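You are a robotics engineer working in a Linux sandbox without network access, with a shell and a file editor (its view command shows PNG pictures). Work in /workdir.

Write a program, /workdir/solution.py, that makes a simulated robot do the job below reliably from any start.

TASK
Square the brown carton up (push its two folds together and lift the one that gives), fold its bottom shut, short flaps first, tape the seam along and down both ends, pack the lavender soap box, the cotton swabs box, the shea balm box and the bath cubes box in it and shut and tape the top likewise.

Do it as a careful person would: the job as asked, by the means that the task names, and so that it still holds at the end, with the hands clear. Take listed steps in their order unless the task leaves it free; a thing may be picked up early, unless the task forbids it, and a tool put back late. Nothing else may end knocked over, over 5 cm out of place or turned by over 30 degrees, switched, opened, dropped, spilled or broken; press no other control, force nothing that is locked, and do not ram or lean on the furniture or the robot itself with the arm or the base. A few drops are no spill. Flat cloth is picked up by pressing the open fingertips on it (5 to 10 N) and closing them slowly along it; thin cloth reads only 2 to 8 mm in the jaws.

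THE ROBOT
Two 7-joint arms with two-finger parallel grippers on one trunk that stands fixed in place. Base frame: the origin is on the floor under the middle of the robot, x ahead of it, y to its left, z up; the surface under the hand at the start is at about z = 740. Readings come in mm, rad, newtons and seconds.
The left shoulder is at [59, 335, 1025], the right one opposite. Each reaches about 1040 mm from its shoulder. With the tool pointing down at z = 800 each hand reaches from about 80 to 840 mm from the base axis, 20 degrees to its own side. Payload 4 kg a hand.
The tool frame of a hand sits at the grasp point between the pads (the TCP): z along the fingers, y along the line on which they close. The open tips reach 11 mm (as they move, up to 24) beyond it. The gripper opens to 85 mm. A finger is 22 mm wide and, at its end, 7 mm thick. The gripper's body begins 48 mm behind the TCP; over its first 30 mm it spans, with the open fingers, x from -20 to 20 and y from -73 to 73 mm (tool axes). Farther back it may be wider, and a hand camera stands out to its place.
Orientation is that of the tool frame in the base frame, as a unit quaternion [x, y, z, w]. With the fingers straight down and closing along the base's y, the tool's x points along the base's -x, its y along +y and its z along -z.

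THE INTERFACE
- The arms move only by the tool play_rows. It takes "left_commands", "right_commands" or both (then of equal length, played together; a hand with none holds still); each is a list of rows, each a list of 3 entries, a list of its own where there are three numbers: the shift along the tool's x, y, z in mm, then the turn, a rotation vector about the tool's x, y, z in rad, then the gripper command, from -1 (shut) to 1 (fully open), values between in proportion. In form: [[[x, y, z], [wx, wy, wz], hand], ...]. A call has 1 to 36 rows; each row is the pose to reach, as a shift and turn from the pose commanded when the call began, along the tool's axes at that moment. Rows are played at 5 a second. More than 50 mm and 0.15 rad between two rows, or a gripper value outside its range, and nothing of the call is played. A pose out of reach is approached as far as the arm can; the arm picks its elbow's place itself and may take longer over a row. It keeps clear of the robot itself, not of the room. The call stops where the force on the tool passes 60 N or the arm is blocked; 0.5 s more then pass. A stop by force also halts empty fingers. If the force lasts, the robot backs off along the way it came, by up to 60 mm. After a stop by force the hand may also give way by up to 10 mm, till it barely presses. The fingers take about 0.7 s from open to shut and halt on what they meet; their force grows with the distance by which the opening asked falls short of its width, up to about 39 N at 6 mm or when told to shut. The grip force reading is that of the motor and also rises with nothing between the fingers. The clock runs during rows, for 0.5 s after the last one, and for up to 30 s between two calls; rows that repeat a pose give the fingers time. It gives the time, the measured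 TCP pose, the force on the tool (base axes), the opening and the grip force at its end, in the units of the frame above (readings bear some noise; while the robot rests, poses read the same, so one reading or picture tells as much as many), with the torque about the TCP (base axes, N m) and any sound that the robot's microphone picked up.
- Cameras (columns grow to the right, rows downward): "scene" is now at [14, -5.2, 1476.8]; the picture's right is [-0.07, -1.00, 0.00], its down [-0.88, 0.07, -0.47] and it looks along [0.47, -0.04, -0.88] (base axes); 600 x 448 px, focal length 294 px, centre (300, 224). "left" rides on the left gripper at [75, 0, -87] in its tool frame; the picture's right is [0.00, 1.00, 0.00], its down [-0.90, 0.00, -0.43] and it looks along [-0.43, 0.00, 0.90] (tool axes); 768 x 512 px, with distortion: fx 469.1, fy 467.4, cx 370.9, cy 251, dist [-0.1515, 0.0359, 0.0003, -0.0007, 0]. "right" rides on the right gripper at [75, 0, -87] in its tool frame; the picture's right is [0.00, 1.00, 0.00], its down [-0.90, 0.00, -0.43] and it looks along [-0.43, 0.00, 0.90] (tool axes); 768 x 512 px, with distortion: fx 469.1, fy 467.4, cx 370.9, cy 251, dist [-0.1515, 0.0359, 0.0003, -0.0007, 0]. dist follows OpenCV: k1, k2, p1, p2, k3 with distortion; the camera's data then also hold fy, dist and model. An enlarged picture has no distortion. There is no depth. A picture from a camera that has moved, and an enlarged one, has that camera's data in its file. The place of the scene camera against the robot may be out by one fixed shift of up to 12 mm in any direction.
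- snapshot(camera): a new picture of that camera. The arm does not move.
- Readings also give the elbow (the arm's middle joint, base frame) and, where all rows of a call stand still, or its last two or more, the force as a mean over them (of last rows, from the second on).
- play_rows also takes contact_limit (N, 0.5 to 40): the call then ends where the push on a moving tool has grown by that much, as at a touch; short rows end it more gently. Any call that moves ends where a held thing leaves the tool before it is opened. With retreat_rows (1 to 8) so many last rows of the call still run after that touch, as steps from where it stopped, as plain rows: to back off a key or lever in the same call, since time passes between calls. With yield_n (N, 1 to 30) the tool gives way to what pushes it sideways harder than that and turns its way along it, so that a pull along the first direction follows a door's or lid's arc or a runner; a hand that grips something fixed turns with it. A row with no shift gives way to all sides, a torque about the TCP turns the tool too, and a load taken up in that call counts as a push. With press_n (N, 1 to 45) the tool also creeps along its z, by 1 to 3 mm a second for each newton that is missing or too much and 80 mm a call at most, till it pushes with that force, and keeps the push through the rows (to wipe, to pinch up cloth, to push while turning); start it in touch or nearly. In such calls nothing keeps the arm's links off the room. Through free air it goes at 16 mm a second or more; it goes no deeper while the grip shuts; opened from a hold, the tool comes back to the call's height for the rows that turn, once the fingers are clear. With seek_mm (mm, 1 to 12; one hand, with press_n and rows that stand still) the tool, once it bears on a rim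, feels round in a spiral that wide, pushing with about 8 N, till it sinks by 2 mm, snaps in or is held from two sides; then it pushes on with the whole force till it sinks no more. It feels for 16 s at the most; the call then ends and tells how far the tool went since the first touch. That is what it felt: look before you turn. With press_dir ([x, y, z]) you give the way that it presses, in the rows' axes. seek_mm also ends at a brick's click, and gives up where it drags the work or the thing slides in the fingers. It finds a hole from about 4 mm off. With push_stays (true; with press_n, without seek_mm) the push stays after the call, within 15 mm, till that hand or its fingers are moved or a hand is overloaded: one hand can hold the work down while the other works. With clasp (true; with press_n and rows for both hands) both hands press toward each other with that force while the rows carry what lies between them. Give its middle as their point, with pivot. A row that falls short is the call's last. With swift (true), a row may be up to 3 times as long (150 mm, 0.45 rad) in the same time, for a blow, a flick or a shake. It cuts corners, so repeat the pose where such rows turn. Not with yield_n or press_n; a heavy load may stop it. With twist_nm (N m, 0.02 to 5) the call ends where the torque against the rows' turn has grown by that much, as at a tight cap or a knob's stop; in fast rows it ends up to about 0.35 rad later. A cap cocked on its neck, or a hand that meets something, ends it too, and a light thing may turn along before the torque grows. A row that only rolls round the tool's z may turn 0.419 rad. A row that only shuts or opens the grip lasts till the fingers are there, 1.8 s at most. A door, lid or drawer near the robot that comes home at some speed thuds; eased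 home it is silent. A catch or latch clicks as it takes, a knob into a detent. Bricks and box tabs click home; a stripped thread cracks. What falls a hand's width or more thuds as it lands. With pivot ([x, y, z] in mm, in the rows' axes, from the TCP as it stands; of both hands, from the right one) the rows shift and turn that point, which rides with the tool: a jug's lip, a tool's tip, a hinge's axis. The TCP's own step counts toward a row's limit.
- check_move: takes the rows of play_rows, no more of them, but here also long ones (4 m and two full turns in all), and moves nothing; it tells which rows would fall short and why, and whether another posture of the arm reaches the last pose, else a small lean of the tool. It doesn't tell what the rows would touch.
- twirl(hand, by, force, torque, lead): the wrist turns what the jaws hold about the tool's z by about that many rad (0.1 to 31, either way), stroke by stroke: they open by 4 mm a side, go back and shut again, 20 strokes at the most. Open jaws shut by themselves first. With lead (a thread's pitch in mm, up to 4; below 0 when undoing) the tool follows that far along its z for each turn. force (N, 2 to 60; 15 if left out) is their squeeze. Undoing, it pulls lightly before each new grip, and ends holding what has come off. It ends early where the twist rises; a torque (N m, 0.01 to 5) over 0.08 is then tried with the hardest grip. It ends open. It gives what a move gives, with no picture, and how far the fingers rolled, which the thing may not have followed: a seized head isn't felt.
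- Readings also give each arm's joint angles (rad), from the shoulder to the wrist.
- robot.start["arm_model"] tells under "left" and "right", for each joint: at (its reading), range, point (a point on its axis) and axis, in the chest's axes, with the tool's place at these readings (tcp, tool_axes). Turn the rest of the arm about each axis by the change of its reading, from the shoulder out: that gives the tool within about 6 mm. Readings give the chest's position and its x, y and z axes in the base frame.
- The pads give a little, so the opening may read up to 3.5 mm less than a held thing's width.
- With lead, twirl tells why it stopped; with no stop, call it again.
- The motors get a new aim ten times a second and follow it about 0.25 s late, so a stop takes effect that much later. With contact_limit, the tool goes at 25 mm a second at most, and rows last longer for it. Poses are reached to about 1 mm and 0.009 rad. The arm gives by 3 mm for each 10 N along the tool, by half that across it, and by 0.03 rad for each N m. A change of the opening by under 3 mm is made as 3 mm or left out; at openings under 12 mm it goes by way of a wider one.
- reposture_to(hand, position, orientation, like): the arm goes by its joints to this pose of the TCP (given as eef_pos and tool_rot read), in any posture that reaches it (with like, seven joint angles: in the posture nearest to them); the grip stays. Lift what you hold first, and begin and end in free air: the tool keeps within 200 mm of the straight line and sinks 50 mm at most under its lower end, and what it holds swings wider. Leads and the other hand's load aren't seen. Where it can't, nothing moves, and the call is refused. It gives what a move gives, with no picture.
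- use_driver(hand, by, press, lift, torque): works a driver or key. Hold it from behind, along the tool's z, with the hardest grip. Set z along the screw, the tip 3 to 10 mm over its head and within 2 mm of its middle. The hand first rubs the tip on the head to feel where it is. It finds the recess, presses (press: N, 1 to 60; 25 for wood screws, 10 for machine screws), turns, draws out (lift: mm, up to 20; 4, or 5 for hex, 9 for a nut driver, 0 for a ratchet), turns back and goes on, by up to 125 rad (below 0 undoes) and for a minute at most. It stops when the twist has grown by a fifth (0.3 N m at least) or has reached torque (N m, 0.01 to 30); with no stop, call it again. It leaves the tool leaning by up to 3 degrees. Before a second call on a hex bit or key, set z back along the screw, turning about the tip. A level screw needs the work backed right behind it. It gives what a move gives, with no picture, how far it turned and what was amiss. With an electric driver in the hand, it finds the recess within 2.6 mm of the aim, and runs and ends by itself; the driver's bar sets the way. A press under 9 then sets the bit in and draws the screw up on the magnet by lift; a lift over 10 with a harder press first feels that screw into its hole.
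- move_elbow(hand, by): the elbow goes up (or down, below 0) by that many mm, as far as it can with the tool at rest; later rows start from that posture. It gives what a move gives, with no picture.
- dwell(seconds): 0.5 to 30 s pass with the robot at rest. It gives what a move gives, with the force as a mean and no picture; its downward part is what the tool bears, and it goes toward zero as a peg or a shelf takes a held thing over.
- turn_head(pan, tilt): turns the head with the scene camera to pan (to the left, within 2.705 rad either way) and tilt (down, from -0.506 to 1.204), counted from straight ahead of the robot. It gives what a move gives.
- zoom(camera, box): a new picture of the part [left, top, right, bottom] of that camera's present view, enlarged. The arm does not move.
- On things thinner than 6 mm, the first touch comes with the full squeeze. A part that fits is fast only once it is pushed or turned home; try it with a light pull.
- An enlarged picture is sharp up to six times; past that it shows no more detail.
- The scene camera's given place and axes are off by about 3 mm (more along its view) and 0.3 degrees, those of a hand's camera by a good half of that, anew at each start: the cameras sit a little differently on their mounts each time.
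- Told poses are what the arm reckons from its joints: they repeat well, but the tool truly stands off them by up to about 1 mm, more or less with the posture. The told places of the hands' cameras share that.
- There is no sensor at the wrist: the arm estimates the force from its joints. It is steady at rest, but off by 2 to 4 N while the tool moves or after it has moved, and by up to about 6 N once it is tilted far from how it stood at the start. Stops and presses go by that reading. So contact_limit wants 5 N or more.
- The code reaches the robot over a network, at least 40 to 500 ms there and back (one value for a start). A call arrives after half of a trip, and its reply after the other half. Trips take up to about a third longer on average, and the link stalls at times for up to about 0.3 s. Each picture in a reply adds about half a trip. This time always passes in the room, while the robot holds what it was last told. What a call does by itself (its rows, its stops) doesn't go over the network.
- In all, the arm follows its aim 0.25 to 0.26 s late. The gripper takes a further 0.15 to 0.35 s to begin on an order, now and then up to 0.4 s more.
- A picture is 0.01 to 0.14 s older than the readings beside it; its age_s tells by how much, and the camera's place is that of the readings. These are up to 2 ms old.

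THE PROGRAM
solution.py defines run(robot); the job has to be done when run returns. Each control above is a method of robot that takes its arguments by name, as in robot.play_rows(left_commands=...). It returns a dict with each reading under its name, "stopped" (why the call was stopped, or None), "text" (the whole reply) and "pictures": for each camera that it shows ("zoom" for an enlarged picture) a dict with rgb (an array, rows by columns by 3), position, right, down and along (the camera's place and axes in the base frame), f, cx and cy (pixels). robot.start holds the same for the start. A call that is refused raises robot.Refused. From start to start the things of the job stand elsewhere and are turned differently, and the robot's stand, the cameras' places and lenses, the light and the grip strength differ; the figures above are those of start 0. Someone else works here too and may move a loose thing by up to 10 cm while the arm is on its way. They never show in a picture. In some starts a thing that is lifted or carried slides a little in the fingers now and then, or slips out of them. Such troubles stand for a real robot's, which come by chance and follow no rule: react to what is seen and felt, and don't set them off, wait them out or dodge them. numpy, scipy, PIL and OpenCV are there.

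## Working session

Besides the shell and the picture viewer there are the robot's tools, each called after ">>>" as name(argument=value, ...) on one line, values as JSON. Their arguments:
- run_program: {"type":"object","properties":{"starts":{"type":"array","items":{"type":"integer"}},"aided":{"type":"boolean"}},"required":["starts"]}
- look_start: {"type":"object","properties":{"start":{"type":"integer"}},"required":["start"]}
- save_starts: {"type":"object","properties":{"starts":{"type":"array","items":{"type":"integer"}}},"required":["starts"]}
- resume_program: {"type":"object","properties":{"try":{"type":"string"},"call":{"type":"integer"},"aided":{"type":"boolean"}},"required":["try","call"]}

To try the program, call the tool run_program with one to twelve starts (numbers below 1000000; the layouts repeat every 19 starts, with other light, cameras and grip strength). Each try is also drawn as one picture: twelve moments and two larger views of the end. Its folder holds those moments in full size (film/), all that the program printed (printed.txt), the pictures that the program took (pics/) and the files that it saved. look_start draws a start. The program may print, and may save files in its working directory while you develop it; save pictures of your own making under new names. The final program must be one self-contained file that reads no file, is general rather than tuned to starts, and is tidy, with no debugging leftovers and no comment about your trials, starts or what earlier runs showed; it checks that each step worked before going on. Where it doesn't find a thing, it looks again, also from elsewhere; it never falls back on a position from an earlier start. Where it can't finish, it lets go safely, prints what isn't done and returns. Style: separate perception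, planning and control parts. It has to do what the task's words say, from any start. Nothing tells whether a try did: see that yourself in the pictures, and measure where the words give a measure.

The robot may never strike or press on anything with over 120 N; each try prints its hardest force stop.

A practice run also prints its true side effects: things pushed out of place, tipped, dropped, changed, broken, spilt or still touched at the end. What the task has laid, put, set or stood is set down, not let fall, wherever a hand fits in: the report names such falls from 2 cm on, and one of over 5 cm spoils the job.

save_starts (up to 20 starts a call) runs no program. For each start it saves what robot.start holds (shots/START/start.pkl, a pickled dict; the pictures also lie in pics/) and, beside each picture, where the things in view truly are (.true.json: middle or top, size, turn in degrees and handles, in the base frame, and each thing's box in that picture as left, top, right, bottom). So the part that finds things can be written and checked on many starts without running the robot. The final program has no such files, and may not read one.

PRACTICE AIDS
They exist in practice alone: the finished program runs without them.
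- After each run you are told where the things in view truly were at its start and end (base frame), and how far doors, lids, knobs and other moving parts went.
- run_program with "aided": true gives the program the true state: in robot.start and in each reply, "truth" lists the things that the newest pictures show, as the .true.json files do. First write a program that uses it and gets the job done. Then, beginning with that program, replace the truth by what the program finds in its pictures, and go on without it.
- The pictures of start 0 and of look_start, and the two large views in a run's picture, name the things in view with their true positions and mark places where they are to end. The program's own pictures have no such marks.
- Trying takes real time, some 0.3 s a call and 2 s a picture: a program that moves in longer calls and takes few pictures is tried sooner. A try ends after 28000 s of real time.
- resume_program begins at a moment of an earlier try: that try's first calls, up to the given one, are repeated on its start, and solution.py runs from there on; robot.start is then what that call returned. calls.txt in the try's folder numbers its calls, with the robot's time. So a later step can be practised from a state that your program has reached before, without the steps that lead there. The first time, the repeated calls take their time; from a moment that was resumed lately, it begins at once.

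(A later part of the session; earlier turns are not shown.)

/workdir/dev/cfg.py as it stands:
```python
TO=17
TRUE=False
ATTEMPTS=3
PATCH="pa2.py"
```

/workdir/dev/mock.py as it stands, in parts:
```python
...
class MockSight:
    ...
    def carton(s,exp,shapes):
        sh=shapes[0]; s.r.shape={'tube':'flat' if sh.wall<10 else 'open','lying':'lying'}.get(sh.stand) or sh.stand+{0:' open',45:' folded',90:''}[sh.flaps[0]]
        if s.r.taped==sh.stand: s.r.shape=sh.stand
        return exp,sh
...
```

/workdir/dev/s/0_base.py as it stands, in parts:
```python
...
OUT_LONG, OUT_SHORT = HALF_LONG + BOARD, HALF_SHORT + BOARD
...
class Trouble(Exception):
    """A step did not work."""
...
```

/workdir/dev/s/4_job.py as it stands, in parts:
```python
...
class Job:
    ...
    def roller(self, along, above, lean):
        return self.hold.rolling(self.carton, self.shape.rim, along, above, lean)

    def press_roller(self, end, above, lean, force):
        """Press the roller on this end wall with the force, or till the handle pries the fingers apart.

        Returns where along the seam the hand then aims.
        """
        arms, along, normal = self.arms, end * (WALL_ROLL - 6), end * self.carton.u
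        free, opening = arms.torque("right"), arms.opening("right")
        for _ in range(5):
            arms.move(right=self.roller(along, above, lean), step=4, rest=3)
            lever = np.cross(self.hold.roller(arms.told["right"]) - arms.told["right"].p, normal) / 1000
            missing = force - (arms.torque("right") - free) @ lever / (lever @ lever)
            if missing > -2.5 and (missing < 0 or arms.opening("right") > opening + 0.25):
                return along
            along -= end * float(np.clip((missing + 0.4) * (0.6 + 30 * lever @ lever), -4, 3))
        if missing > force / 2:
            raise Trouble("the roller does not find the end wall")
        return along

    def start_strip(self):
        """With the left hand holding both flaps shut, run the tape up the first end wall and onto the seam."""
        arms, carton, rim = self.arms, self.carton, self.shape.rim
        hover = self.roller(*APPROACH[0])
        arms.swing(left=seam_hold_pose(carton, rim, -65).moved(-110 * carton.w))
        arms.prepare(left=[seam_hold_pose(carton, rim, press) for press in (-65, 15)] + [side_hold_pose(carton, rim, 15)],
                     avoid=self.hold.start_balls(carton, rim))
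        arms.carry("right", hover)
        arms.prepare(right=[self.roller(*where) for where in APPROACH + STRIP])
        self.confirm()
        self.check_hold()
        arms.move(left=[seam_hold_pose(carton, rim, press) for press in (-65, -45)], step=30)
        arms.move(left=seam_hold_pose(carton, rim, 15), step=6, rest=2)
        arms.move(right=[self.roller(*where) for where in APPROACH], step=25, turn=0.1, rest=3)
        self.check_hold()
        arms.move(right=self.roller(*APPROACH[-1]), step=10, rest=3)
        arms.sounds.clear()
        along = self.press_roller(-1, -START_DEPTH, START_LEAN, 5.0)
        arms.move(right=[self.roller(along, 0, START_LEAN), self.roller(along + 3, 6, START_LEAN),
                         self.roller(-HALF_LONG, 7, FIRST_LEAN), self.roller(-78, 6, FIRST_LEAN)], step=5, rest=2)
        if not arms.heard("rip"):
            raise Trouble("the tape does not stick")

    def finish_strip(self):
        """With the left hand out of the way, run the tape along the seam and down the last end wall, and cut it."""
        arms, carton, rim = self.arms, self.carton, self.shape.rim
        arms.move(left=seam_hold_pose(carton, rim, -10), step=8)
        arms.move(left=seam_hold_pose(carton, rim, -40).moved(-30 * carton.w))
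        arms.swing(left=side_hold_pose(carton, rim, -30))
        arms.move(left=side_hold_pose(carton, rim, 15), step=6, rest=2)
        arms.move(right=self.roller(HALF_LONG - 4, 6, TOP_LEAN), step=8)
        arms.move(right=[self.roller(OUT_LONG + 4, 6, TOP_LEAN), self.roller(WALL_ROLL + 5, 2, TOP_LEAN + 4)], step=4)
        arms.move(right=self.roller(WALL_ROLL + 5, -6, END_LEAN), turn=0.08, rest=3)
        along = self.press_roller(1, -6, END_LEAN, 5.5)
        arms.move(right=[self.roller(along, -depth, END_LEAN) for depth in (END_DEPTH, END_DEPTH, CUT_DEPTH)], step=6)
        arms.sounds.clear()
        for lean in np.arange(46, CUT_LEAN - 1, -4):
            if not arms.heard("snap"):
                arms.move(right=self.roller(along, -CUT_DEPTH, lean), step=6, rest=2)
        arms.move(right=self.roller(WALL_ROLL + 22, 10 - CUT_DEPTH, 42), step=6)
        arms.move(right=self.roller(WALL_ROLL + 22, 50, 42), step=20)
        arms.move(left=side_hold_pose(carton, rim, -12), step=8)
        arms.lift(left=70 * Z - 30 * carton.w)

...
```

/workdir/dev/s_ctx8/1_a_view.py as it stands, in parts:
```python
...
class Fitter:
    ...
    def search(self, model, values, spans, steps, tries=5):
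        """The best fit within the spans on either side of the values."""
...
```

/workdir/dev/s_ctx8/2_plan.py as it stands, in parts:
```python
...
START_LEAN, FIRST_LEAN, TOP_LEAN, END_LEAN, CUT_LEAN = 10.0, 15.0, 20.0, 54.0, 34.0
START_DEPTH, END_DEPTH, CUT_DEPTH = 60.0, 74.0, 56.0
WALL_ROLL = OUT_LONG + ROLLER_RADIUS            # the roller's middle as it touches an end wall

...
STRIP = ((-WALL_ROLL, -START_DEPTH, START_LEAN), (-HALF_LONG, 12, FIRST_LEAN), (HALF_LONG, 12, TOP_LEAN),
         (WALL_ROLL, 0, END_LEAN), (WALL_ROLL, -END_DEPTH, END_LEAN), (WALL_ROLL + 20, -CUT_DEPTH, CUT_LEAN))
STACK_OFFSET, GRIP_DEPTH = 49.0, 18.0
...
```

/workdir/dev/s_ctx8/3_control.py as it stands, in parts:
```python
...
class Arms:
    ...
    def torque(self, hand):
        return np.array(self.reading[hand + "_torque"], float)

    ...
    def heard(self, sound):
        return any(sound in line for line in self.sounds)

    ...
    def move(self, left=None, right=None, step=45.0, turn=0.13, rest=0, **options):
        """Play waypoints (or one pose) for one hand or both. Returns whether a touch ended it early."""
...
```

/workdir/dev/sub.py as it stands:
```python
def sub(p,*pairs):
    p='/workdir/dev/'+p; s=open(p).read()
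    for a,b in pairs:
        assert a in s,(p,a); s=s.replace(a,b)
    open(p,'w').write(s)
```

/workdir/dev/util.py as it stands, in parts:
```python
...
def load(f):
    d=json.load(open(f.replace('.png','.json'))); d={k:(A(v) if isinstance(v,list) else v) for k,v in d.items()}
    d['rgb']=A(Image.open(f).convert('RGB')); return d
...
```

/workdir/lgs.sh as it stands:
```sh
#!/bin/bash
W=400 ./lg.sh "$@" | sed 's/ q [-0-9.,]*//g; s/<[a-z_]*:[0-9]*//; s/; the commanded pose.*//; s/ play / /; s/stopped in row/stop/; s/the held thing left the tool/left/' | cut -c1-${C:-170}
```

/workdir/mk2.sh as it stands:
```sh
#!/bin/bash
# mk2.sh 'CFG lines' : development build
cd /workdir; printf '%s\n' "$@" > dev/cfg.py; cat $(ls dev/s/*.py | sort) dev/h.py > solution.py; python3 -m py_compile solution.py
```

>>> run_program(starts=[197,203,202], aided=true)

```text
start 197: the program ran to its end; ended at 885 s after 435 calls; force stops 0; side effects: none; picture: runs/065_start197/film.png
truly, at the start (base frame, mm): lavender soap box middle [486.0, 177.0, 761.0], turned 64.0 degrees; brown carton inside top [328.0, -101.0, 818.0], turned -67.0 degrees; cotton swabs box middle [410.0, 315.0, 764.0], turned 64.0 degrees; shea balm box middle [526.0, 257.0, 764.0], turned 64.0 degrees; bath cubes box middle [370.0, 234.0, 762.0], turned 64.0 degrees; brown carton back top flap middle [509.0, -186.0, 751.0], turned to 0.0 degrees (shut 90.0, open 0.0); grey goods tray middle [448.0, 246.0, 746.0], turned 64.0 degrees; brown carton front top flap middle [450.0, -48.0, 742.0], turned to 0.0 degrees (shut 90.0, open 0.0); brown carton left top flap middle [433.0, -17.0, 748.0], turned to 0.0 degrees (shut 90.0, open 0.0); brown carton back wall middle [428.0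, -221.0, 751.0], turned to 178.0 degrees (shut 90.0, open 0.0); brown carton left wall middle [355.0, -51.0, 748.0], turned to 2.0 degrees (shut 90.0, open 0.0); carton leaflet middle [684.0, -152.0, 873.0], turned -84.0 degrees; brown carton back bottom flap middle [346.0, -256.0, 751.0], turned to 0.0 degrees (shut 90.0, open 0.0); brown carton front bottom flap middle [287.0, -118.0, 742.0], turned to 0.0 degrees (shut 90.0, open 0.0); brown carton left bottom flap middle [277.0, -84.0, 748.0], turned to 0.0 degrees (shut 90.0, open 0.0)
truly, at the end (base frame, mm): brown carton middle [445.0, -144.0, 792.0], turned -125.0 degrees; red tape gun middle [415.0, -501.0, 769.0], turned -16.0 degrees; grey goods tray middle [448.0, 246.0, 746.0], turned 64.0 degrees; brown carton right top flap middle [340.0, -161.0, 839.0], turned to 89.8 degrees (shut 90.0, open 0.0); brown carton right wall middle [318.0, -192.0, 792.0], turned to 89.8 degrees (shut 90.0, open 0.0); brown carton left wall middle [446.0, -9.0, 792.0], turned to 89.8 degrees (shut 90.0, open 0.0); brown carton left top flap middle [424.0, -40.0, 839.0], turned to 89.8 degrees (shut 90.0, open 0.0); brown carton front top flap middle [414.0, -123.0, 843.0], turned to 90.1 degrees (shut 90.0, open 0.0)
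truly, parts that move: brown carton back top flap turns from 90 (shut) to 0 (open) degrees: 0 at the start, -0.3 to 90.1 on the way, 90.1 at the end; brown carton front top flap turns from 90 (shut) to 0 (open) degrees: 0 at the start, -1 to 90.1 on the way, 90.1 at the end; brown carton left top flap turns from 90 (shut) to 0 (open) degrees: 0 at the start, 0 to 90.9 on the way, 89.8 at the end; brown carton back wall turns from 90 (shut) to 0 (open) degrees: 178 at the start, 45 to 178 on the way, 90.2 at the end; brown carton left wall turns from 90 (shut) to 0 (open) degrees: 2 at the start, 2 to 135 on the way, 89.8 at the end; brown carton back bottom flap turns from 90 (shut) to 0 (open) degrees: 0 at the start, -0.4 to 90.3 on the way, 90 at the end; brown carton front bottom flap turns from 90 (shut) to 0 (open) degrees: 0 at the start, 0 to 90.3 on the way, 90 at the end; brown carton left bottom flap turns from 90 (shut) to 0 (open) degrees: 0 at the start, 0 to 92.5 on the way, 89.7 at the end
bottom depths (46, 62, 50)
inverted start_strip 41:rip 18:rip -7:rip -9:rip
inverted finish_strip 21:rip 43:rip
untaped []
upright start_strip 55:snap, rip 40:rip 19:rip -0:rip -8:rip
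upright finish_strip 21:rip 44:rip 55:snap, rip 67:rip 61:rip
untaped []
s16=337 s17=435 1183s real

start 203: the program ran to its end; ended at 835 s after 418 calls; force stops 0; side effects: none; picture: runs/065_start203/film.png
truly, at the start (base frame, mm): brown carton middle [441.0, -168.0, 742.0], turned -72.0 degrees; lavender soap box middle [566.0, 48.0, 761.0], turned 68.0 degrees; brown carton inside top [399.0, -182.0, 818.0], turned -72.0 degrees; cotton swabs box middle [478.0, 179.0, 764.0], turned 68.0 degrees; shea balm box middle [599.0, 132.0, 764.0], turned 68.0 degrees; bath cubes box middle [445.0, 96.0, 762.0], turned 68.0 degrees; brown carton back wall middle [487.0, -311.0, 751.0], turned to 178.0 degrees (shut 90.0, open 0.0); brown carton back bottom flap middle [403.0, -338.0, 751.0], turned to 0.0 degrees (shut 90.0, open 0.0); brown carton back top flap middle [572.0, -283.0, 751.0], turned to 0.0 degrees (shut 90.0, open 0.0); grey goods tray middle [522.0, 114.0, 746.0], turned 68.0 degrees; brown carton front bottom flap middle [357.0, -195.0, 742.0], turned to 0.0 degrees (shut 90.0, open 0.0); brown carton left wall middle [430.0, -135.0, 748.0], turned to 2.0 degrees (shut 90.0, open 0.0); brown carton front top flap middle [526.0, -141.0, 742.0], turned to 0.0 degrees (shut 90.0, open 0.0); brown carton left bottom flap middle [349.0, -161.0, 748.0], turned to 0.0 degrees (shut 90.0, open 0.0); brown carton left top flap middle [511.0, -108.0, 748.0], turned to 0.0 degrees (shut 90.0, open 0.0); red tape gun middle [473.0, -555.0, 769.0], turned -1.0 degrees
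truly, at the end (base frame, mm): brown carton middle [511.0, -208.0, 792.0], turned -140.0 degrees; red tape gun middle [472.0, -555.0, 769.0], turned -2.0 degrees; grey goods tray middle [522.0, 114.0, 746.0], turned 68.0 degrees; brown carton right top flap middle [406.0, -197.0, 839.0], turned to 89.7 degrees (shut 90.0, open 0.0); brown carton right wall middle [376.0, -222.0, 792.0], turned to 89.9 degrees (shut 90.0, open 0.0); brown carton front top flap middle [487.0, -179.0, 843.0], turned to 89.9 degrees (shut 90.0, open 0.0); brown carton back top flap middle [437.0, -120.0, 843.0], turned to 90.0 degrees (shut 90.0, open 0.0)
truly, parts that move: brown carton back wall turns from 90 (shut) to 0 (open) degrees: 178 at the start, 45 to 178 on the way, 90.1 at the end; brown carton back bottom flap turns from 90 (shut) to 0 (open) degrees: 0 at the start, -0.3 to 90.1 on the way, 90 at the end; brown carton back top flap turns from 90 (shut) to 0 (open) degrees: 0 at the start, 0 to 90 on the way, 90 at the end; brown carton front bottom flap turns from 90 (shut) to 0 (open) degrees: 0 at the start, 0 to 90.2 on the way, 90 at the end; brown carton left wall turns from 90 (shut) to 0 (open) degrees: 2 at the start, 2 to 135 on the way, 89.9 at the end; brown carton front top flap turns from 90 (shut) to 0 (open) degrees: 0 at the start, -0.7 to 90 on the way, 89.9 at the end; brown carton left bottom flap turns from 90 (shut) to 0 (open) degrees: 0 at the start, 0 to 92.4 on the way, 89.7 at the end; brown carton left top flap turns from 90 (shut) to 0 (open) degrees: 0 at the start, 0 to 90.2 on the way, 89.7 at the end
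bottom depths (38, 52, 46)
6    > carton (432 -164 -72.0) tube 2 [0, 0, 0] err [-6.7 -7.6 -0. ] [e0.31 c0.81 n135 s36 [ 431.8 -164.   -72. ] 0.2s]
inverted start_strip 18:rip 2:rip -9:rip
inverted finish_strip 23:rip 41:rip
untaped []
upright start_strip 53:snap, rip 44:rip 18:rip 3:rip -8:rip
upright finish_strip 22:rip 46:rip 57:snap, rip 68:rip 61:rip
untaped []
s16=320 s17=418 1142s real

start 202: the program ran to its end; ended at 886 s after 444 calls; force stops 0; side effects: none; picture: runs/065_start202/film.png
truly, at the start (base frame, mm): brown carton middle [436.0, -191.0, 742.0], turned -91.0 degrees; lavender soap box middle [497.0, 135.0, 761.0], turned 134.0 degrees; brown carton inside top [391.0, -190.0, 818.0], turned -91.0 degrees; cotton swabs box middle [341.0, 109.0, 764.0], turned 134.0 degrees; shea balm box middle [435.0, 199.0, 764.0], turned 134.0 degrees; bath cubes box middle [403.0, 45.0, 762.0], turned 134.0 degrees; grey goods tray middle [419.0, 122.0, 746.0], turned 134.0 degrees; brown carton back wall middle [432.0, -341.0, 751.0], turned to 178.0 degrees (shut 90.0, open 0.0); brown carton back top flap middle [521.0, -343.0, 751.0], turned to 0.0 degrees (shut 90.0, open 0.0); carton leaflet middle [693.0, -295.0, 873.0], turned -81.0 degrees; brown carton back bottom flap middle [343.0, -339.0, 751.0], turned to 0.0 degrees (shut 90.0, open 0.0); brown carton front top flap middle [525.0, -193.0, 742.0], turned to 0.0 degrees (shut 90.0, open 0.0); brown carton left wall middle [437.0, -156.0, 748.0], turned to 2.0 degrees (shut 90.0, open 0.0); brown carton left top flap middle [521.0, -158.0, 748.0], turned to 0.0 degrees (shut 90.0, open 0.0); brown carton front bottom flap middle [347.0, -189.0, 742.0], turned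 to 0.0 degrees (shut 90.0, open 0.0); brown carton left bottom flap middle [352.0, -154.0, 748.0], turned to 0.0 degrees (shut 90.0, open 0.0)
truly, at the end (base frame, mm): brown carton middle [459.0, -250.0, 792.0], turned -130.0 degrees; red tape gun middle [381.0, -552.0, 769.0], turned -5.0 degrees; brown carton right top flap middle [353.0, -258.0, 839.0], turned to 89.7 degrees (shut 90.0, open 0.0); brown carton right wall middle [328.0, -287.0, 792.0], turned to 89.5 degrees (shut 90.0, open 0.0); brown carton front top flap middle [430.0, -225.0, 843.0], turned to 89.9 degrees (shut 90.0, open 0.0); grey goods tray middle [419.0, 122.0, 746.0], turned 134.0 degrees; brown carton back top flap middle [370.0, -177.0, 843.0], turned to 90.0 degrees (shut 90.0, open 0.0); carton leaflet middle [693.0, -295.0, 873.0], turned -81.0 degrees; brown carton left top flap middle [447.0, -144.0, 839.0], turned to 89.7 degrees (shut 90.0, open 0.0); brown carton back wall middle [340.0, -152.0, 792.0], turned to 90.5 degrees (shut 90.0, open 0.0)
truly, parts that move: brown carton back wall turns from 90 (shut) to 0 (open) degrees: 178 at the start, 45 to 178 on the way, 90.5 at the end; brown carton back top flap turns from 90 (shut) to 0 (open) degrees: 0 at the start, 0 to 90 on the way, 90 at the end; brown carton back bottom flap turns from 90 (shut) to 0 (open) degrees: 0 at the start, -0.2 to 90.3 on the way, 90 at the end; brown carton front top flap turns from 90 (shut) to 0 (open) degrees: 0 at the start, -0.6 to 90 on the way, 89.9 at the end; brown carton left wall turns from 90 (shut) to 0 (open) degrees: 2 at the start, 2 to 135 on the way, 89.5 at the end; brown carton left top flap turns from 90 (shut) to 0 (open) degrees: 0 at the start, 0 to 90.2 on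 the way, 89.7 at the end; brown carton front bottom flap turns from 90 (shut) to 0 (open) degrees: 0 at the start, 0 to 90.2 on the way, 90 at the end; brown carton left bottom flap turns from 90 (shut) to 0 (open) degrees: 0 at the start, 0 to 92.7 on the way, 89.7 at the end
bottom depths (70, 84, 56)
6    > carton (430 -183 -91.6) tube 2 [0, 0, 0] err [-8.1 -6.6 -0.6] [e0.37 c0.65 n136 s33 [ 429.5 -182.8  -91.6] 0.2s]
inverted start_strip 55:rip 40:rip 20:rip -1:rip -9:rip
inverted finish_strip 23:rip 40:rip
untaped []
upright start_strip 55:snap, rip 44:rip 19:rip -8:rip -8:rip
upright finish_strip 21:rip 44:rip 55:snap, rip 66:rip 61:rip
untaped []
s16=346 s17=444 1232s real
```

```bash
cd /workdir; export OMP_NUM_THREADS=1 OPENBLAS_NUM_THREADS=1; python3 dev/verify.py '065_*' /tmp/v.png; python3 - <<'E'
import cv2,glob,pickle,numpy as np
v=cv2.imread('/tmp/v.png')
# leaflet zoom
import json
for r in ['065_start203']:
    F=sorted(glob.glob(f'/workdir/runs/{r}/shot_*.pkl'))
    for f in F:
        s=pickle.load(open(f,'rb'))
        if s['where'].startswith('tape:') and s['camera']=='scene': L=s['picture']['rgb'][...,::-1]; print(f,L.shape); break
L=cv2.resize(L,(800,int(800*L.shape[0]/L.shape[1])))
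W=v.shape[1]
cv2.imwrite('/tmp/v2.png',np.vstack([v,np.pad(L,((0,0),(0,W-800),(0,0)))]))
E
```

```text
197 [('inverted', 210), ('upright', 484)]
202 [('inverted', 226), ('upright', 493)]
203 [('inverted', 199), ('upright', 464)]
/workdir/runs/065_start203/shot_080.pkl (448, 600, 3)
```

View /tmp/v2.png

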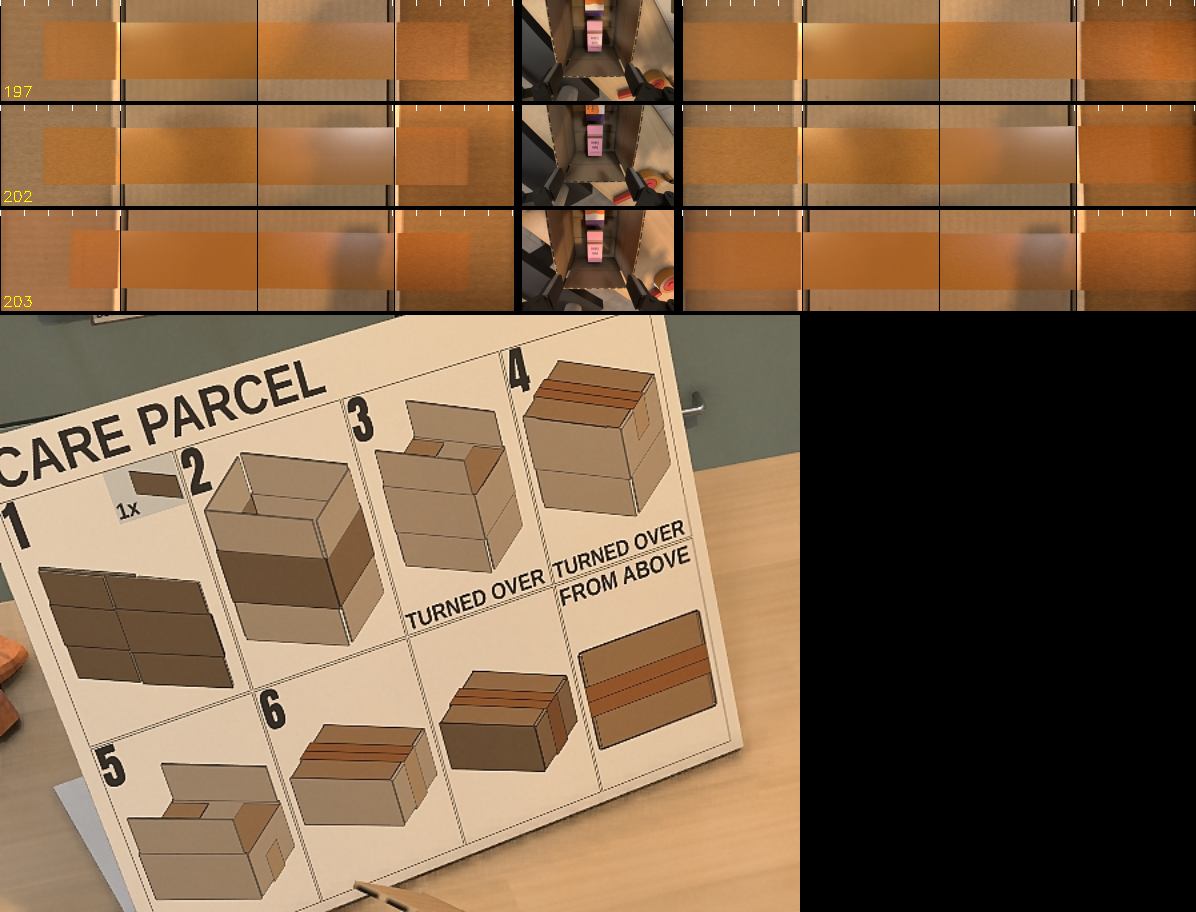

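```bash
cd /workdir
python3 - <<'E'
import re,glob,numpy as np
for r in sorted(glob.glob('runs/06[2]_start*')+glob.glob('runs/05[89]_start*')):
    try: L=[l for l in open(r+'/log.txt') if ' play ' in l and '|r' in l]
    except: continue
    o=[]
    T=lambda l:np.array(eval(re.search(r' T (\S+)',l).group(1)))
    i=0
    while i<len(L):
        if 'press_roller' in L[i] and 'start_strip' in L[i]:
            f=T(L[i-1]); s=''
            while 'press_roller' in L[i]:
                s+='%.2f%s%s '%(np.linalg.norm(T(L[i])-f), 'p' if float(re.search(r'\|r.* op ([\d.]+)',L[i]).group(1))>22.2 else '', 'r' if 'rip' in L[i] else ''); i+=1
            o.append(s)
        i+=1
    print(r[5:],' | '.join(o))
E
for s in 197 203; do grep -E "finish_strip" runs/065_start$s/log.txt | sed 's/ q [-0-9.,]*//g; s/<[a-z_]*:[0-9]*//' | grep '|r' | sed -n 16,26p | cut -c1-150; echo; done
```

```text
058_start0 0.76r 1.00r 1.09r  | 0.66r 0.86pr 
058_start1 0.65r 0.90r 1.01pr  | 0.59r 0.72pr 
058_start12 0.60r 0.76r 0.93pr 1.09pr 
058_start26 0.72r 0.83r 0.94pr  | 0.65r 1.03r 
058_start4 0.93r 1.26r 1.04r 1.09pr  | 1.05r 
058_start8 1.14r  | 1.27r 1.37r 
059_start101 0.79r 1.07r  | 0.81r 1.02r 
059_start104 0.75r 0.97r 1.06r  | 0.84r 1.03r 
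059_start105 0.52r 0.65r 0.91r 1.05pr  | 0.83r 1.14r 
059_start106 0.84r 0.90r 0.97r 1.01r  | 0.62r 0.96r 
059_start108 0.90r 0.98r 1.08r  | 0.82r 0.95r 0.92r 1.20r 
059_start109 0.82r 1.04r  | 0.72r 1.00r 1.10pr  | 0.74r 0.73r 1.20pr  | 0.79r 0.87r 1.00r 
059_start110 
059_start111 0.80r 0.92r 1.10r  | 0.36r 0.82r 0.67pr 0.85pr 1.22pr 
059_start112 0.59r 0.78r 1.05r  | 0.66r 0.93r 0.86r 1.11r 
059_start113 0.76r 0.86r 0.96pr  | 1.00r 1.13r 
059_start116 0.52r 0.66r 0.87pr  | 0.62r 0.78pr 
059_start117 0.65r 0.97r 
062_start190 0.69r 1.04r  | 1.06r  | 0.58r 0.75r 0.96pr 
062_start191 0.62r 0.87r 1.14r  | 0.83r 0.89r 1.21r 
062_start194 0.90r 1.04r  | 1.00r 
062_start195 0.70r 0.91r 0.96r 1.04r  | 0.77r 0.90r 0.90r 1.26r 
062_start197 0.98r 1.05r  | 0.58r 0.82r 0.94r 1.22r 
062_start198 0.77r 0.93r 0.97r 0.98r 1.11r  | 0.58r 0.72r 0.68r 0.88pr 
062_start199 0.60r 0.79r 1.12pr  | 0.53r 0.82r 0.94pr 
062_start202 0.59r 0.79r 0.84r 0.92pr  | 0.69r 0.90r 0.90pr 
062_start203 0.88r 1.01r 1.11r  | 0.65r 0.94r 1.13r 1.05r 
062_start204 0.97r 0.98r 1.07r  | 0.64r 0.95r 1.02pr 
062_start205 0.77r 1.05r  | 0.65r 0.87r 1.09r 1.01pr 
062_start207 0.64r 1.02r 1.09r  | 0.59r 0.82r 0.99r 1.07r 1.22r 
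153 323s play finish_strip:2148 |r 244,-280,994 e -0.4,-0.3,-1.2 F -2,-7,-4 op 22.4/33 T -0.70,0.64,-0.10
154 324s play finish_strip:2148 |r 244,-280,994 e -0.3,-0.3,-1.2 F -2,-7,-4 op 22.4/33 T -0.70,0.63,-0.07
155 325s play finish_strip:2148 |r 244,-280,1000 e -0.4,-0.4,-1.4 F -1,-5,-4 op 22.4/33 T -0.65,0.50,0.16
156 326s play finish_strip:2148 |r 244,-280,1006 e -0.6,-0.5,-1.5 F -4,-4,-7 op 22.4/33 T -0.41,0.67,-0.13
157 328s play finish_strip:2152 |r 257,-264,1024 e -0.3,0.2,-1.1 F -4,-6,-4 op 22.4/32 T -0.71,0.40,-0.42
158 329s play finish_strip:2152 |r 264,-256,1031 e -0.1,-0.6,-1.2 F -4,-8,-5 op 22.4/33 T -0.68,0.67,-0.34 ## heard: snap
159 331s play finish_strip:2153 |r 245,-279,1042 e 0.7,0.3,-0.8 F -0,-1,-5 op 22.4/32 T 0.04,0.16,-0.18
160 333s play finish_strip:2154 |r 245,-279,1131 e 0.5,-0.1,-1.1 F 0,-3,-3 op 22.4/32 T -0.25,0.04,-0.42
162 335s play finish_strip:2155 |l 351,-43,953 e -0.6,-0.0,0.1 F -1,3,-1 |r 245,-279,1132 e 0.5,0.3,-0.4 F 0,-4,-3 op 22.4/33 T -0.20,0.02,-0.37
391 802s play finish_strip:2140 |l 351,-146,878 e 0.1,-0.1,0.2 F 1,1,0 |r 420,-56,1048 e 0.5,-0.4,2.3 F -1,-2,4 op 22.1/33 T 0.03,-0.01,-0.28
395 815s play finish_strip:2144 |r 305,-219,1045 e 0.6,0.7,1.8 F 0,-2,4 op 22.1/33 T 0.35,0.00,-0.37 ## heard: rip, rip, rip, rip, rip

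148 315s play finish_strip:2148 |r 246,-320,1007 e -2.4,-0.4,-1.7 F -6,-3,-3 op 22.4/32 T -0.89,1.10,0.39
149 316s play finish_strip:2148 |r 246,-320,1012 e -2.5,-0.1,-2.5 F -6,-4,-4 op 22.4/32 T -0.90,1.08,0.39
150 318s play finish_strip:2152 |r 262,-306,1030 e -1.9,0.5,-1.8 F -4,-4,-5 op 22.4/32 T -0.77,1.09,0.29
151 319s play finish_strip:2152 |r 270,-300,1038 e -2.4,-0.6,-1.8 F -6,-4,-2 op 22.4/32 T -1.21,0.93,0.40 ## heard: snap
152 321s play finish_strip:2153 |r 247,-320,1049 e -0.3,1.2,-1.3 F 1,2,-4 op 22.4/31 T -0.28,0.26,0.42
153 322s play finish_strip:2154 |r 247,-320,1134 e -0.2,1.2,-1.8 F 0,1,-6 op 22.4/31 T 0.10,0.33,0.38
155 324s play finish_strip:2155 |l 397,-107,954 e -0.6,-0.0,0.2 F -1,-2,4 |r 248,-321,1136 e 0.2,-0.0,-0.1 F 1,2,-3 op 22.4/32 T -0.41,0.46,0.47
374 756s play finish_strip:2140 |l 420,-183,877 e -0.7,0.1,-0.2 F -1,-2,1 |r 508,-112,1051 e 0.5,-0.4,1.7 F -1,2,2 op 22.0/31 T -0.18,0.14,0.20
378 770s play finish_strip:2144 |r 354,-241,1048 e -0.3,0.2,1.2 F 0,2,4 op 22.0/32 T 0.02,0.01,0.24 ## heard: rip, rip, rip, rip, rip
379 773s play finish_strip:2145 |r 324,-265,1039 e -0.5,0.5,-0.8 F -2,2,-3 op 22.0/32 T -0.14,0.22,0.17
380 775s play finish_strip:2146 |r 257,-322,981 e -0.3,0.9,-0.9 F -1,2,-2 op 22.0/31 T -0.41,0.37,0.13
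```

```bash
cd /workdir; cat > dev/press.py <<'E'
import re,glob,sys,numpy as np
for r in sorted(sum([glob.glob('/workdir/runs/'+p) for p in sys.argv[1:]],[])):
    try: L=[l for l in open(r+'/log.txt') if ' play ' in l and '|r' in l]
    except: continue
    o=[]
    T=lambda l:np.array(eval(re.search(r' T (\S+)',l).group(1)))
    H=lambda l:''.join(x[0].upper() if x=='snap' else x[0] for x in re.findall('rip|snap',l.split('heard')[1])) if 'heard' in l else ''
    i=0
    while i<len(L):
        if 'press_roller' in L[i]:
            f=T(L[i-1]); s='A ' if 'start_strip' in L[i] else 'B '
            while 'press_roller' in L[i]:
                s+='%.2f%s%s '%(np.linalg.norm(T(L[i])-f), 'p' if float(re.search(r'\|r.* op ([\d.]+)',L[i]).group(1))>22.2 else '', H(L[i])); i+=1
            o.append(s+'>'+H(L[i]))
        i+=1
    print(r[14:].replace('start',''),' | '.join(o))
E
python3 dev/press.py '062_*' '05[89]_*'; grep -A1 "check_hold" runs/062_start190/log.txt | grep held_gun | cut -c1-140
```

```text
058_0 A 0.76 1.00 1.09 >rrrr | B 0.50r 0.67p >r | A 0.66r 0.86p >Srrr | B 0.56r 0.67p >rSrr
058_1 A 0.65 0.90 1.01p >rrr | B 0.42pr >r | A 0.59 0.72pr >Srrr | B 0.48pr >rSrr
058_12 A 0.60 0.76 0.93p 1.09p >rrr | B 0.43r 0.53p 0.81p 0.77p 0.71p >r
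058_26 A 0.72 0.83 0.94p >rrr | B 0.60pr >r | A 0.65r 1.03 >Srrr | B 0.69r 0.89 >rSrr
058_4 A 0.93 1.26 1.04 1.09p >rrr | B 0.74r 0.89 1.01 >r | A 1.05r >Srrr | B 0.43r 0.57p >rSrr
058_8 A 1.14 >rrr | B 0.69r 0.92 >r | A 1.27r 1.37 >Srrr | B 0.50r 0.63p 0.80p >rSrr
059_101 A 0.79 1.07 >rrr | B 0.51r 0.83 >r | A 0.81r 1.02 >Srrr | B 0.39r 0.60p >rSrr
059_104 A 0.75 0.97 1.06 >rrrr | B 0.51r 0.70p >r | A 0.84r 1.03 >Srrr | B 0.60r 0.73p >rSrr
059_105 A 0.52 0.65 0.91 1.05p >rrr | B 0.65r 0.91p >r | A 0.83r 1.14 >Srrr | B 0.49r 0.85p >rSrr
059_106 A 0.84 0.90 0.97 1.01 >rrr | B 0.49 0.67r >r | A 0.62r 0.96 >Srrr | B 0.67r >rSrr
059_108 A 0.90 0.98 1.08 >rrr | B 0.68r 0.85 >r | A 0.82r 0.95 0.92 1.20 >Srrr | B 0.39r 0.69 0.74 0.73p >rSrr
059_109 A 0.82 1.04 >rrrr | B 0.31 0.45r 0.74p >r | A 0.72 1.00 1.10p >rrrr | B 0.21 0.45r 0.71p >r | A 0.74r 0.73 1.20p >Srrr | B 0.45r 0.64p >rSrr | A 0.79r 0.87 1.00 >Srrr | B 0.60r 0.67p >rSrr
059_110 
059_111 A 0.80 0.92 1.10 >rrrr | B 0.72r 0.64p 0.67p 0.84p >r | A 0.36 0.82r 0.67p 0.85p 1.22p >Srrr | B 0.80r 0.87p >rSrr
059_112 A 0.59 0.78 1.05 >rrr | B 0.65r 0.65 0.73p 0.70p 0.75p >r | A 0.66r 0.93 0.86 1.11 >Srrr | B 0.73r 0.65 0.88p >rSrr
059_113 A 0.76 0.86 0.96p >rrr | B 0.44r 0.54p >r | A 1.00r 1.13 >Srrr | B 0.39r 0.62p >rSrr
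059_116 A 0.52 0.66 0.87p >rrr | B 0.63r 0.78p >r | A 0.62 0.78pr >Srrr | B 0.56pr >rSrr
059_117 A 0.65 0.97 >rrr | B 0.66r 0.86 >r
062_190 A 0.69 1.04 >rrr | B 0.76pr >r | A 1.06 >rr | B 0.34 0.59pr >rSrr | A 0.58r 0.75 0.96p >Srrr | B 0.84r 0.84p >rSrr
062_191 A 0.62 0.87 1.14 >rrr | B 0.58r 0.76p >r | A 0.83r 0.89 1.21 >Srr | B 0.63r 0.78 0.95p >rSrr
062_194 A 0.90 1.04 >rrrr | B 0.53r 0.64 0.84 0.82p >r | A 1.00r >Srrr | B 0.33 0.43r 0.64p >rSrr
062_195 A 0.70 0.91 0.96 1.04 >rrr | B 0.79r 0.78 0.84p >r | A 0.77 0.90r 0.90 1.26 >Srr | B 0.82r 0.78p 0.73p 0.72p >rSrr
062_197 A 0.98 1.05 >rrr | B 0.56r 0.80 0.80 0.85 >r | A 0.58r 0.82 0.94 1.22 >Srrr | B 0.68r 0.77 1.02 >rSrr
062_198 A 0.77 0.93 0.97 0.98 1.11 >rrr | B 0.70r 0.84 >r | A 0.58r 0.72 0.68 0.88p >Srrr | B 0.47r 0.73p >rSrr
062_199 A 0.60 0.79 1.12p >rrr | B 0.83r 1.22p >r | A 0.53r 0.82 0.94p >Srrr | B 0.65pr >rSrr
062_202 A 0.59 0.79 0.84 0.92p >rrr | B 0.79r 0.76p >r | A 0.69r 0.90 0.90p >Srrr | B 0.51r 0.83p >rSrr
062_203 A 0.88 1.01 1.11 >rrrr | B 0.81r >r | A 0.65r 0.94 1.13 1.05 >Srrr | B 0.35r 0.66 0.80p >rSrr
062_204 A 0.97 0.98 1.07 >rrrr | B 0.66 0.75r 0.73 0.84p >r | A 0.64r 0.95 1.02p >Srrrr | B 0.74r 0.85 0.81 0.91p >rSrr
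062_205 A 0.77 1.05 >rrr | B 0.64r 0.89p >r | A 0.65r 0.87 1.09 1.01p >Srrr | B 0.65r 0.84p >rSrr
062_207 A 0.64 1.02 1.09 >rrrr | B 0.54r 0.72 0.82p >r | A 0.59r 0.82 0.99 1.07 1.22 >Srrr | B 0.61r 0.79 0.87p >rSrr
   > held_gun [-1.9  0.  -0.2] tilt 30.5 err [-0.5 -0.   0.5] [e0.59 c0.59 n172 s70  1.6s]
   > held_gun [-3.2  0.  -0.8] tilt 35.5 err [-0.6  0.   0.1] [e0.53 c0.94 n146 s56  1.6s]
   > held_gun [-3.6  0.  -1.2] tilt 35.5 err [ 0.4 -0.  -0.1] [e0.45 c0.95 n174 s55  1.6s]
   > held_gun [-1.5  0.  -0.4] tilt 29.0 err [ 0.  -0.   1.4] [e0.55 c0.61 n168 s64  1.4s]
   > held_gun [-3.8  0.  -1.5] tilt 36.0 err [-0.3 -0.  -0.2] [e0.51 c0.94 n152 s55  1.5s]
   > held_gun [-4.2  0.  -2. ] tilt 36.0 err [ 1.6  0.  -1.9] [e0.46 c0.95 n173 s56  1.6s]
   > held_gun [-1.2  0.   1. ] tilt 25.0 err [ 0.6 -0.   0.5] [e0.56 c0.69 n166 s66  1.4s]
   > held_gun [-0.7  0.   0.4] tilt 25.5 err [-0.5  0.   0.7] [e0.51 c0.94 n129 s48  1.4s]
   > held_gun [-0.6  0.  -0.1] tilt 26.0 err [-0.3  0.   0.9] [e0.46 c0.84 n161 s51  1.4s]
```

```bash
cd /workdir/dev && python3 - <<'E'
exec(open('sub.py').read())
sub('s/2_plan.py',("START_DEPTH, END_DEPTH, CUT_DEPTH = 60.0, 74.0, 56.0\n","START_DEPTH, END_DEPTH = 51.0, 47.0             # the tape runs to about the middle of each end wall\n"),
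 ("(WALL_ROLL + 20, -CUT_DEPTH, CUT_LEAN))","(WALL_ROLL + 20, -END_DEPTH, CUT_LEAN))"))
s=open('s/4_job.py').read()
a=s.index("    def press_roller("); b=s.index("    def start_strip(")
s=s[:a]+'''    def press_roller(self, end, depth, lean, force):
        """Press the roller on this end wall till the tape is heard to take, and on to the force or till the fingers yield.

        Returns where along the seam the hand then aims.
        """
        arms, along, normal = self.arms, end * (WALL_ROLL - 6), end * self.carton.u
        free, opening = arms.torque("right"), arms.opening("right")
        for _ in range(6):
            taken = arms.heard("rip")
            arms.move(right=self.roller(along, -depth, lean), step=4, rest=3)
            lever = np.cross(self.hold.roller(arms.told["right"]) - arms.told["right"].p, normal) / 1000
            missing = force - (arms.torque("right") - free) @ lever / (lever @ lever)
            if taken and (missing < 0 or arms.opening("right") > opening + 0.25):
                break
            along -= end * float(np.clip((missing + 0.4) * (0.6 + 30 * lever @ lever), 1, 3))
        if not arms.heard("rip"):
            raise Trouble("the tape does not stick to the end wall")
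        return along

'''+s[b:]
open('s/4_job.py','w').write(s)
sub('s/4_job.py',("self.press_roller(-1, -START_DEPTH, START_LEAN, 5.0)","self.press_roller(-1, START_DEPTH, START_LEAN, 5.0)"),
('''        if not arms.heard("rip"):
            raise Trouble("the tape does not stick")
''',''),
('''        arms.move(right=[self.roller(OUT_LONG + 4, 6, TOP_LEAN)''','''        arms.sounds.clear()
        arms.move(right=[self.roller(OUT_LONG + 4, 6, TOP_LEAN)'''),
('''        along = self.press_roller(1, -6, END_LEAN, 5.5)
        arms.move(right=[self.roller(along, -depth, END_LEAN) for depth in (END_DEPTH, END_DEPTH, CUT_DEPTH)], step=6)
        arms.sounds.clear()
        for lean in np.arange(46, CUT_LEAN - 1, -4):
            if not arms.heard("snap"):
                arms.move(right=self.roller(along, -CUT_DEPTH, lean), step=6, rest=2)
        arms.move(right=self.roller(WALL_ROLL + 22, 10 - CUT_DEPTH, 42), step=6)
''','''        along = self.press_roller(1, 6, END_LEAN, 5.5)
        arms.move(right=self.roller(along, 17 - END_DEPTH, END_LEAN), step=6, rest=2)
        along, above, _ = self.roll_until("rip", [(along - more, -END_DEPTH - more, END_LEAN) for more in (0, 2, 4, 6)])
        self.roll_until("snap", [(along, above, lean) for lean in np.arange(46, CUT_LEAN - 1, -4)])
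        arms.move(right=self.roller(WALL_ROLL + 22, above + 10, 42), step=6)
'''),
('''    def start_strip(self):''','''    def roll_until(self, sound, places):
        """Take the roller from place to place till the sound is heard. Returns the place that it got to."""
        self.arms.sounds.clear()
        for place in places:
            self.arms.move(right=self.roller(*place), step=5, rest=2)
            if self.arms.heard(sound):
                break
        return place

    def start_strip(self):'''))
E
cd /workdir; grep -n "CUT_DEPTH" dev/s/*.py; grep -n "rip\b\|rip'" dev/mock.py | head; sed -n '/def start_strip/,/def check_tape/p' dev/s/4_job.py
```

```text
93:        s.q[hand]=q; s.elb+=1; s.check(w,None); s.flag(hand[0]+' elbow in contact',-1,0,w) if (w.split(':')[0] in ('clasp','lift_fold','fold_past_square','start_strip','finish_strip','bring_to_taping','fold_long_flap','fold_short_flaps','drag_open','slide_flat') and 'ready_elbow'==sys._getframe(2).f_code.co_name and sys._getframe(3).f_code.co_name!='prepare' and sys._getframe(5).f_code.co_name!='swing') else 0; s.log.append((w+' elbow %d'%by,{hand:q.copy()})); return s.reading()
128:    wrapm('finish_strip',lambda: (st(job.shape.stand),setattr(r,'taped',job.shape.stand)))
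130:    bg=job.planner.box_grip; grips={}
134:    job.planner.box_grip=bg2
135:    job.arms._check_loads=lambda: None; job.arms.heard=lambda s: s=='rip'; job.arms.give=lambda h: (job.carton.u*2 if h=='right' else -job.carton.u*2)
    def start_strip(self):
        """With the left hand holding both flaps shut, run the tape up the first end wall and onto the seam."""
        arms, carton, rim = self.arms, self.carton, self.shape.rim
        hover = self.roller(*APPROACH[0])
        arms.swing(left=seam_hold_pose(carton, rim, -65).moved(-110 * carton.w))
        arms.prepare(left=[seam_hold_pose(carton, rim, press) for press in (-65, 15)] + [side_hold_pose(carton, rim, 15)],
                     avoid=self.hold.start_balls(carton, rim))
        arms.carry("right", hover)
        arms.prepare(right=[self.roller(*where) for where in APPROACH + STRIP])
        self.confirm()
        self.check_hold()
        arms.move(left=[seam_hold_pose(carton, rim, press) for press in (-65, -45)], step=30)
        arms.move(left=seam_hold_pose(carton, rim, 15), step=6, rest=2)
        arms.move(right=[self.roller(*where) for where in APPROACH], step=25, turn=0.1, rest=3)
        self.check_hold()
        arms.move(right=self.roller(*APPROACH[-1]), step=10, rest=3)
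        arms.sounds.clear()
        along = self.press_roller(-1, START_DEPTH, START_LEAN, 5.0)
        arms.move(right=[self.roller(along, 0, START_LEAN), self.roller(along + 3, 6, START_LEAN),
                         self.roller(-HALF_LONG, 7, FIRST_LEAN), self.roller(-78, 6, FIRST_LEAN)], step=5, rest=2)

    def finish_strip(self):
        """With the left hand out of the way, run the tape along the seam and down the last end wall, and cut it."""
        arms, carton, rim = self.arms, self.carton, self.shape.rim
        arms.move(left=seam_hold_pose(carton, rim, -10), step=8)
        arms.move(left=seam_hold_pose(carton, rim, -40).moved(-30 * carton.w))
        arms.swing(left=side_hold_pose(carton, rim, -30))
        arms.move(left=side_hold_pose(carton, rim, 15), step=6, rest=2)
        arms.move(right=self.roller(HALF_LONG - 4, 6, TOP_LEAN), step=8)
        arms.sounds.clear()
        arms.move(right=[self.roller(OUT_LONG + 4, 6, TOP_LEAN), self.roller(WALL_ROLL + 5, 2, TOP_LEAN + 4)], step=4)
        arms.move(right=self.roller(WALL_ROLL + 5, -6, END_LEAN), turn=0.08, rest=3)
        along = self.press_roller(1, 6, END_LEAN, 5.5)
        arms.move(right=self.roller(along, 17 - END_DEPTH, END_LEAN), step=6, rest=2)
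        along, above, _ = self.roll_until("rip", [(along - more, -END_DEPTH - more, END_LEAN) for more in (0, 2, 4, 6)])
        self.roll_until("snap", [(along, above, lean) for lean in np.arange(46, CUT_LEAN - 1, -4)])
        arms.move(right=self.roller(WALL_ROLL + 22, above + 10, 42), step=6)
        arms.move(right=self.roller(WALL_ROLL + 22, 50, 42), step=20)
        arms.move(left=side_hold_pose(carton, rim, -12), step=8)
        arms.lift(left=70 * Z - 30 * carton.w)

    def check_tape(self):
```

```bash
cd /workdir; export OMP_NUM_THREADS=1 OPENBLAS_NUM_THREADS=1; timeout 500 python3 dev/mock.py 0 7 12 2>&1 | tail -12 | cut -c1-220; ./mk2.sh TO=99 TRUE=False ATTEMPTS=5
```

```text
NameError: name 'ndimage' is not defined
"""

The above exception was the direct cause of the following exception:

Traceback (most recent call last):
  File "/workdir/dev/mock.py", line 148, in <module>
    for n,worst,txt,log in P.imap(one,ns):
                           ~~~~~~^^^^^^^^
NameError: name 'ndimage' is not defined
```

```bash
cd /workdir; export OMP_NUM_THREADS=1 OPENBLAS_NUM_THREADS=1; sed -i '1i from scipy import ndimage' dev/table_truth.py; timeout 550 python3 dev/mock.py 0 7 12 2>&1 | tail -12 | cut -c1-260; ./mk2.sh TO=99 TRUE=False ATTEMPTS=5
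```

```text
aside<put_gun_back r j6 n=1 0.0722@7 L1794 lines 1794
check_tape<tape r j6 n=1 0.0708@7 L2172 lines 2172
clasp<quarter_turn l elbow in contact n=1 -1@7 L1898 lines 1898
finish_strip<tape l elbow in contact n=1 -1@7 L2163 lines 2163
fold_past_square<square_up l elbow in contact n=1 -1@12 L1867 lines 1867
fold_past_square<square_up l goods n=1 6.67@12 L1865 lines 1865
fold_short_flaps<fold_shut arms tip-link n=3 7.34@12 L1998 lines 1998
lift_fold<square_up l elbow in contact n=1 -1@12 L1860 lines 1860
lift_fold<square_up l goods n=1 6.67@12 L1860 lines 1860
lift_fold<square_up l j7 n=1 -0.00287@12 L1860 lines 1860
start_strip<tape r j6 n=1 0.0621@0 L2141 lines 2141 2142
survey<survey l j7 n=2 0.0498@7 L1809 lines 1809
```

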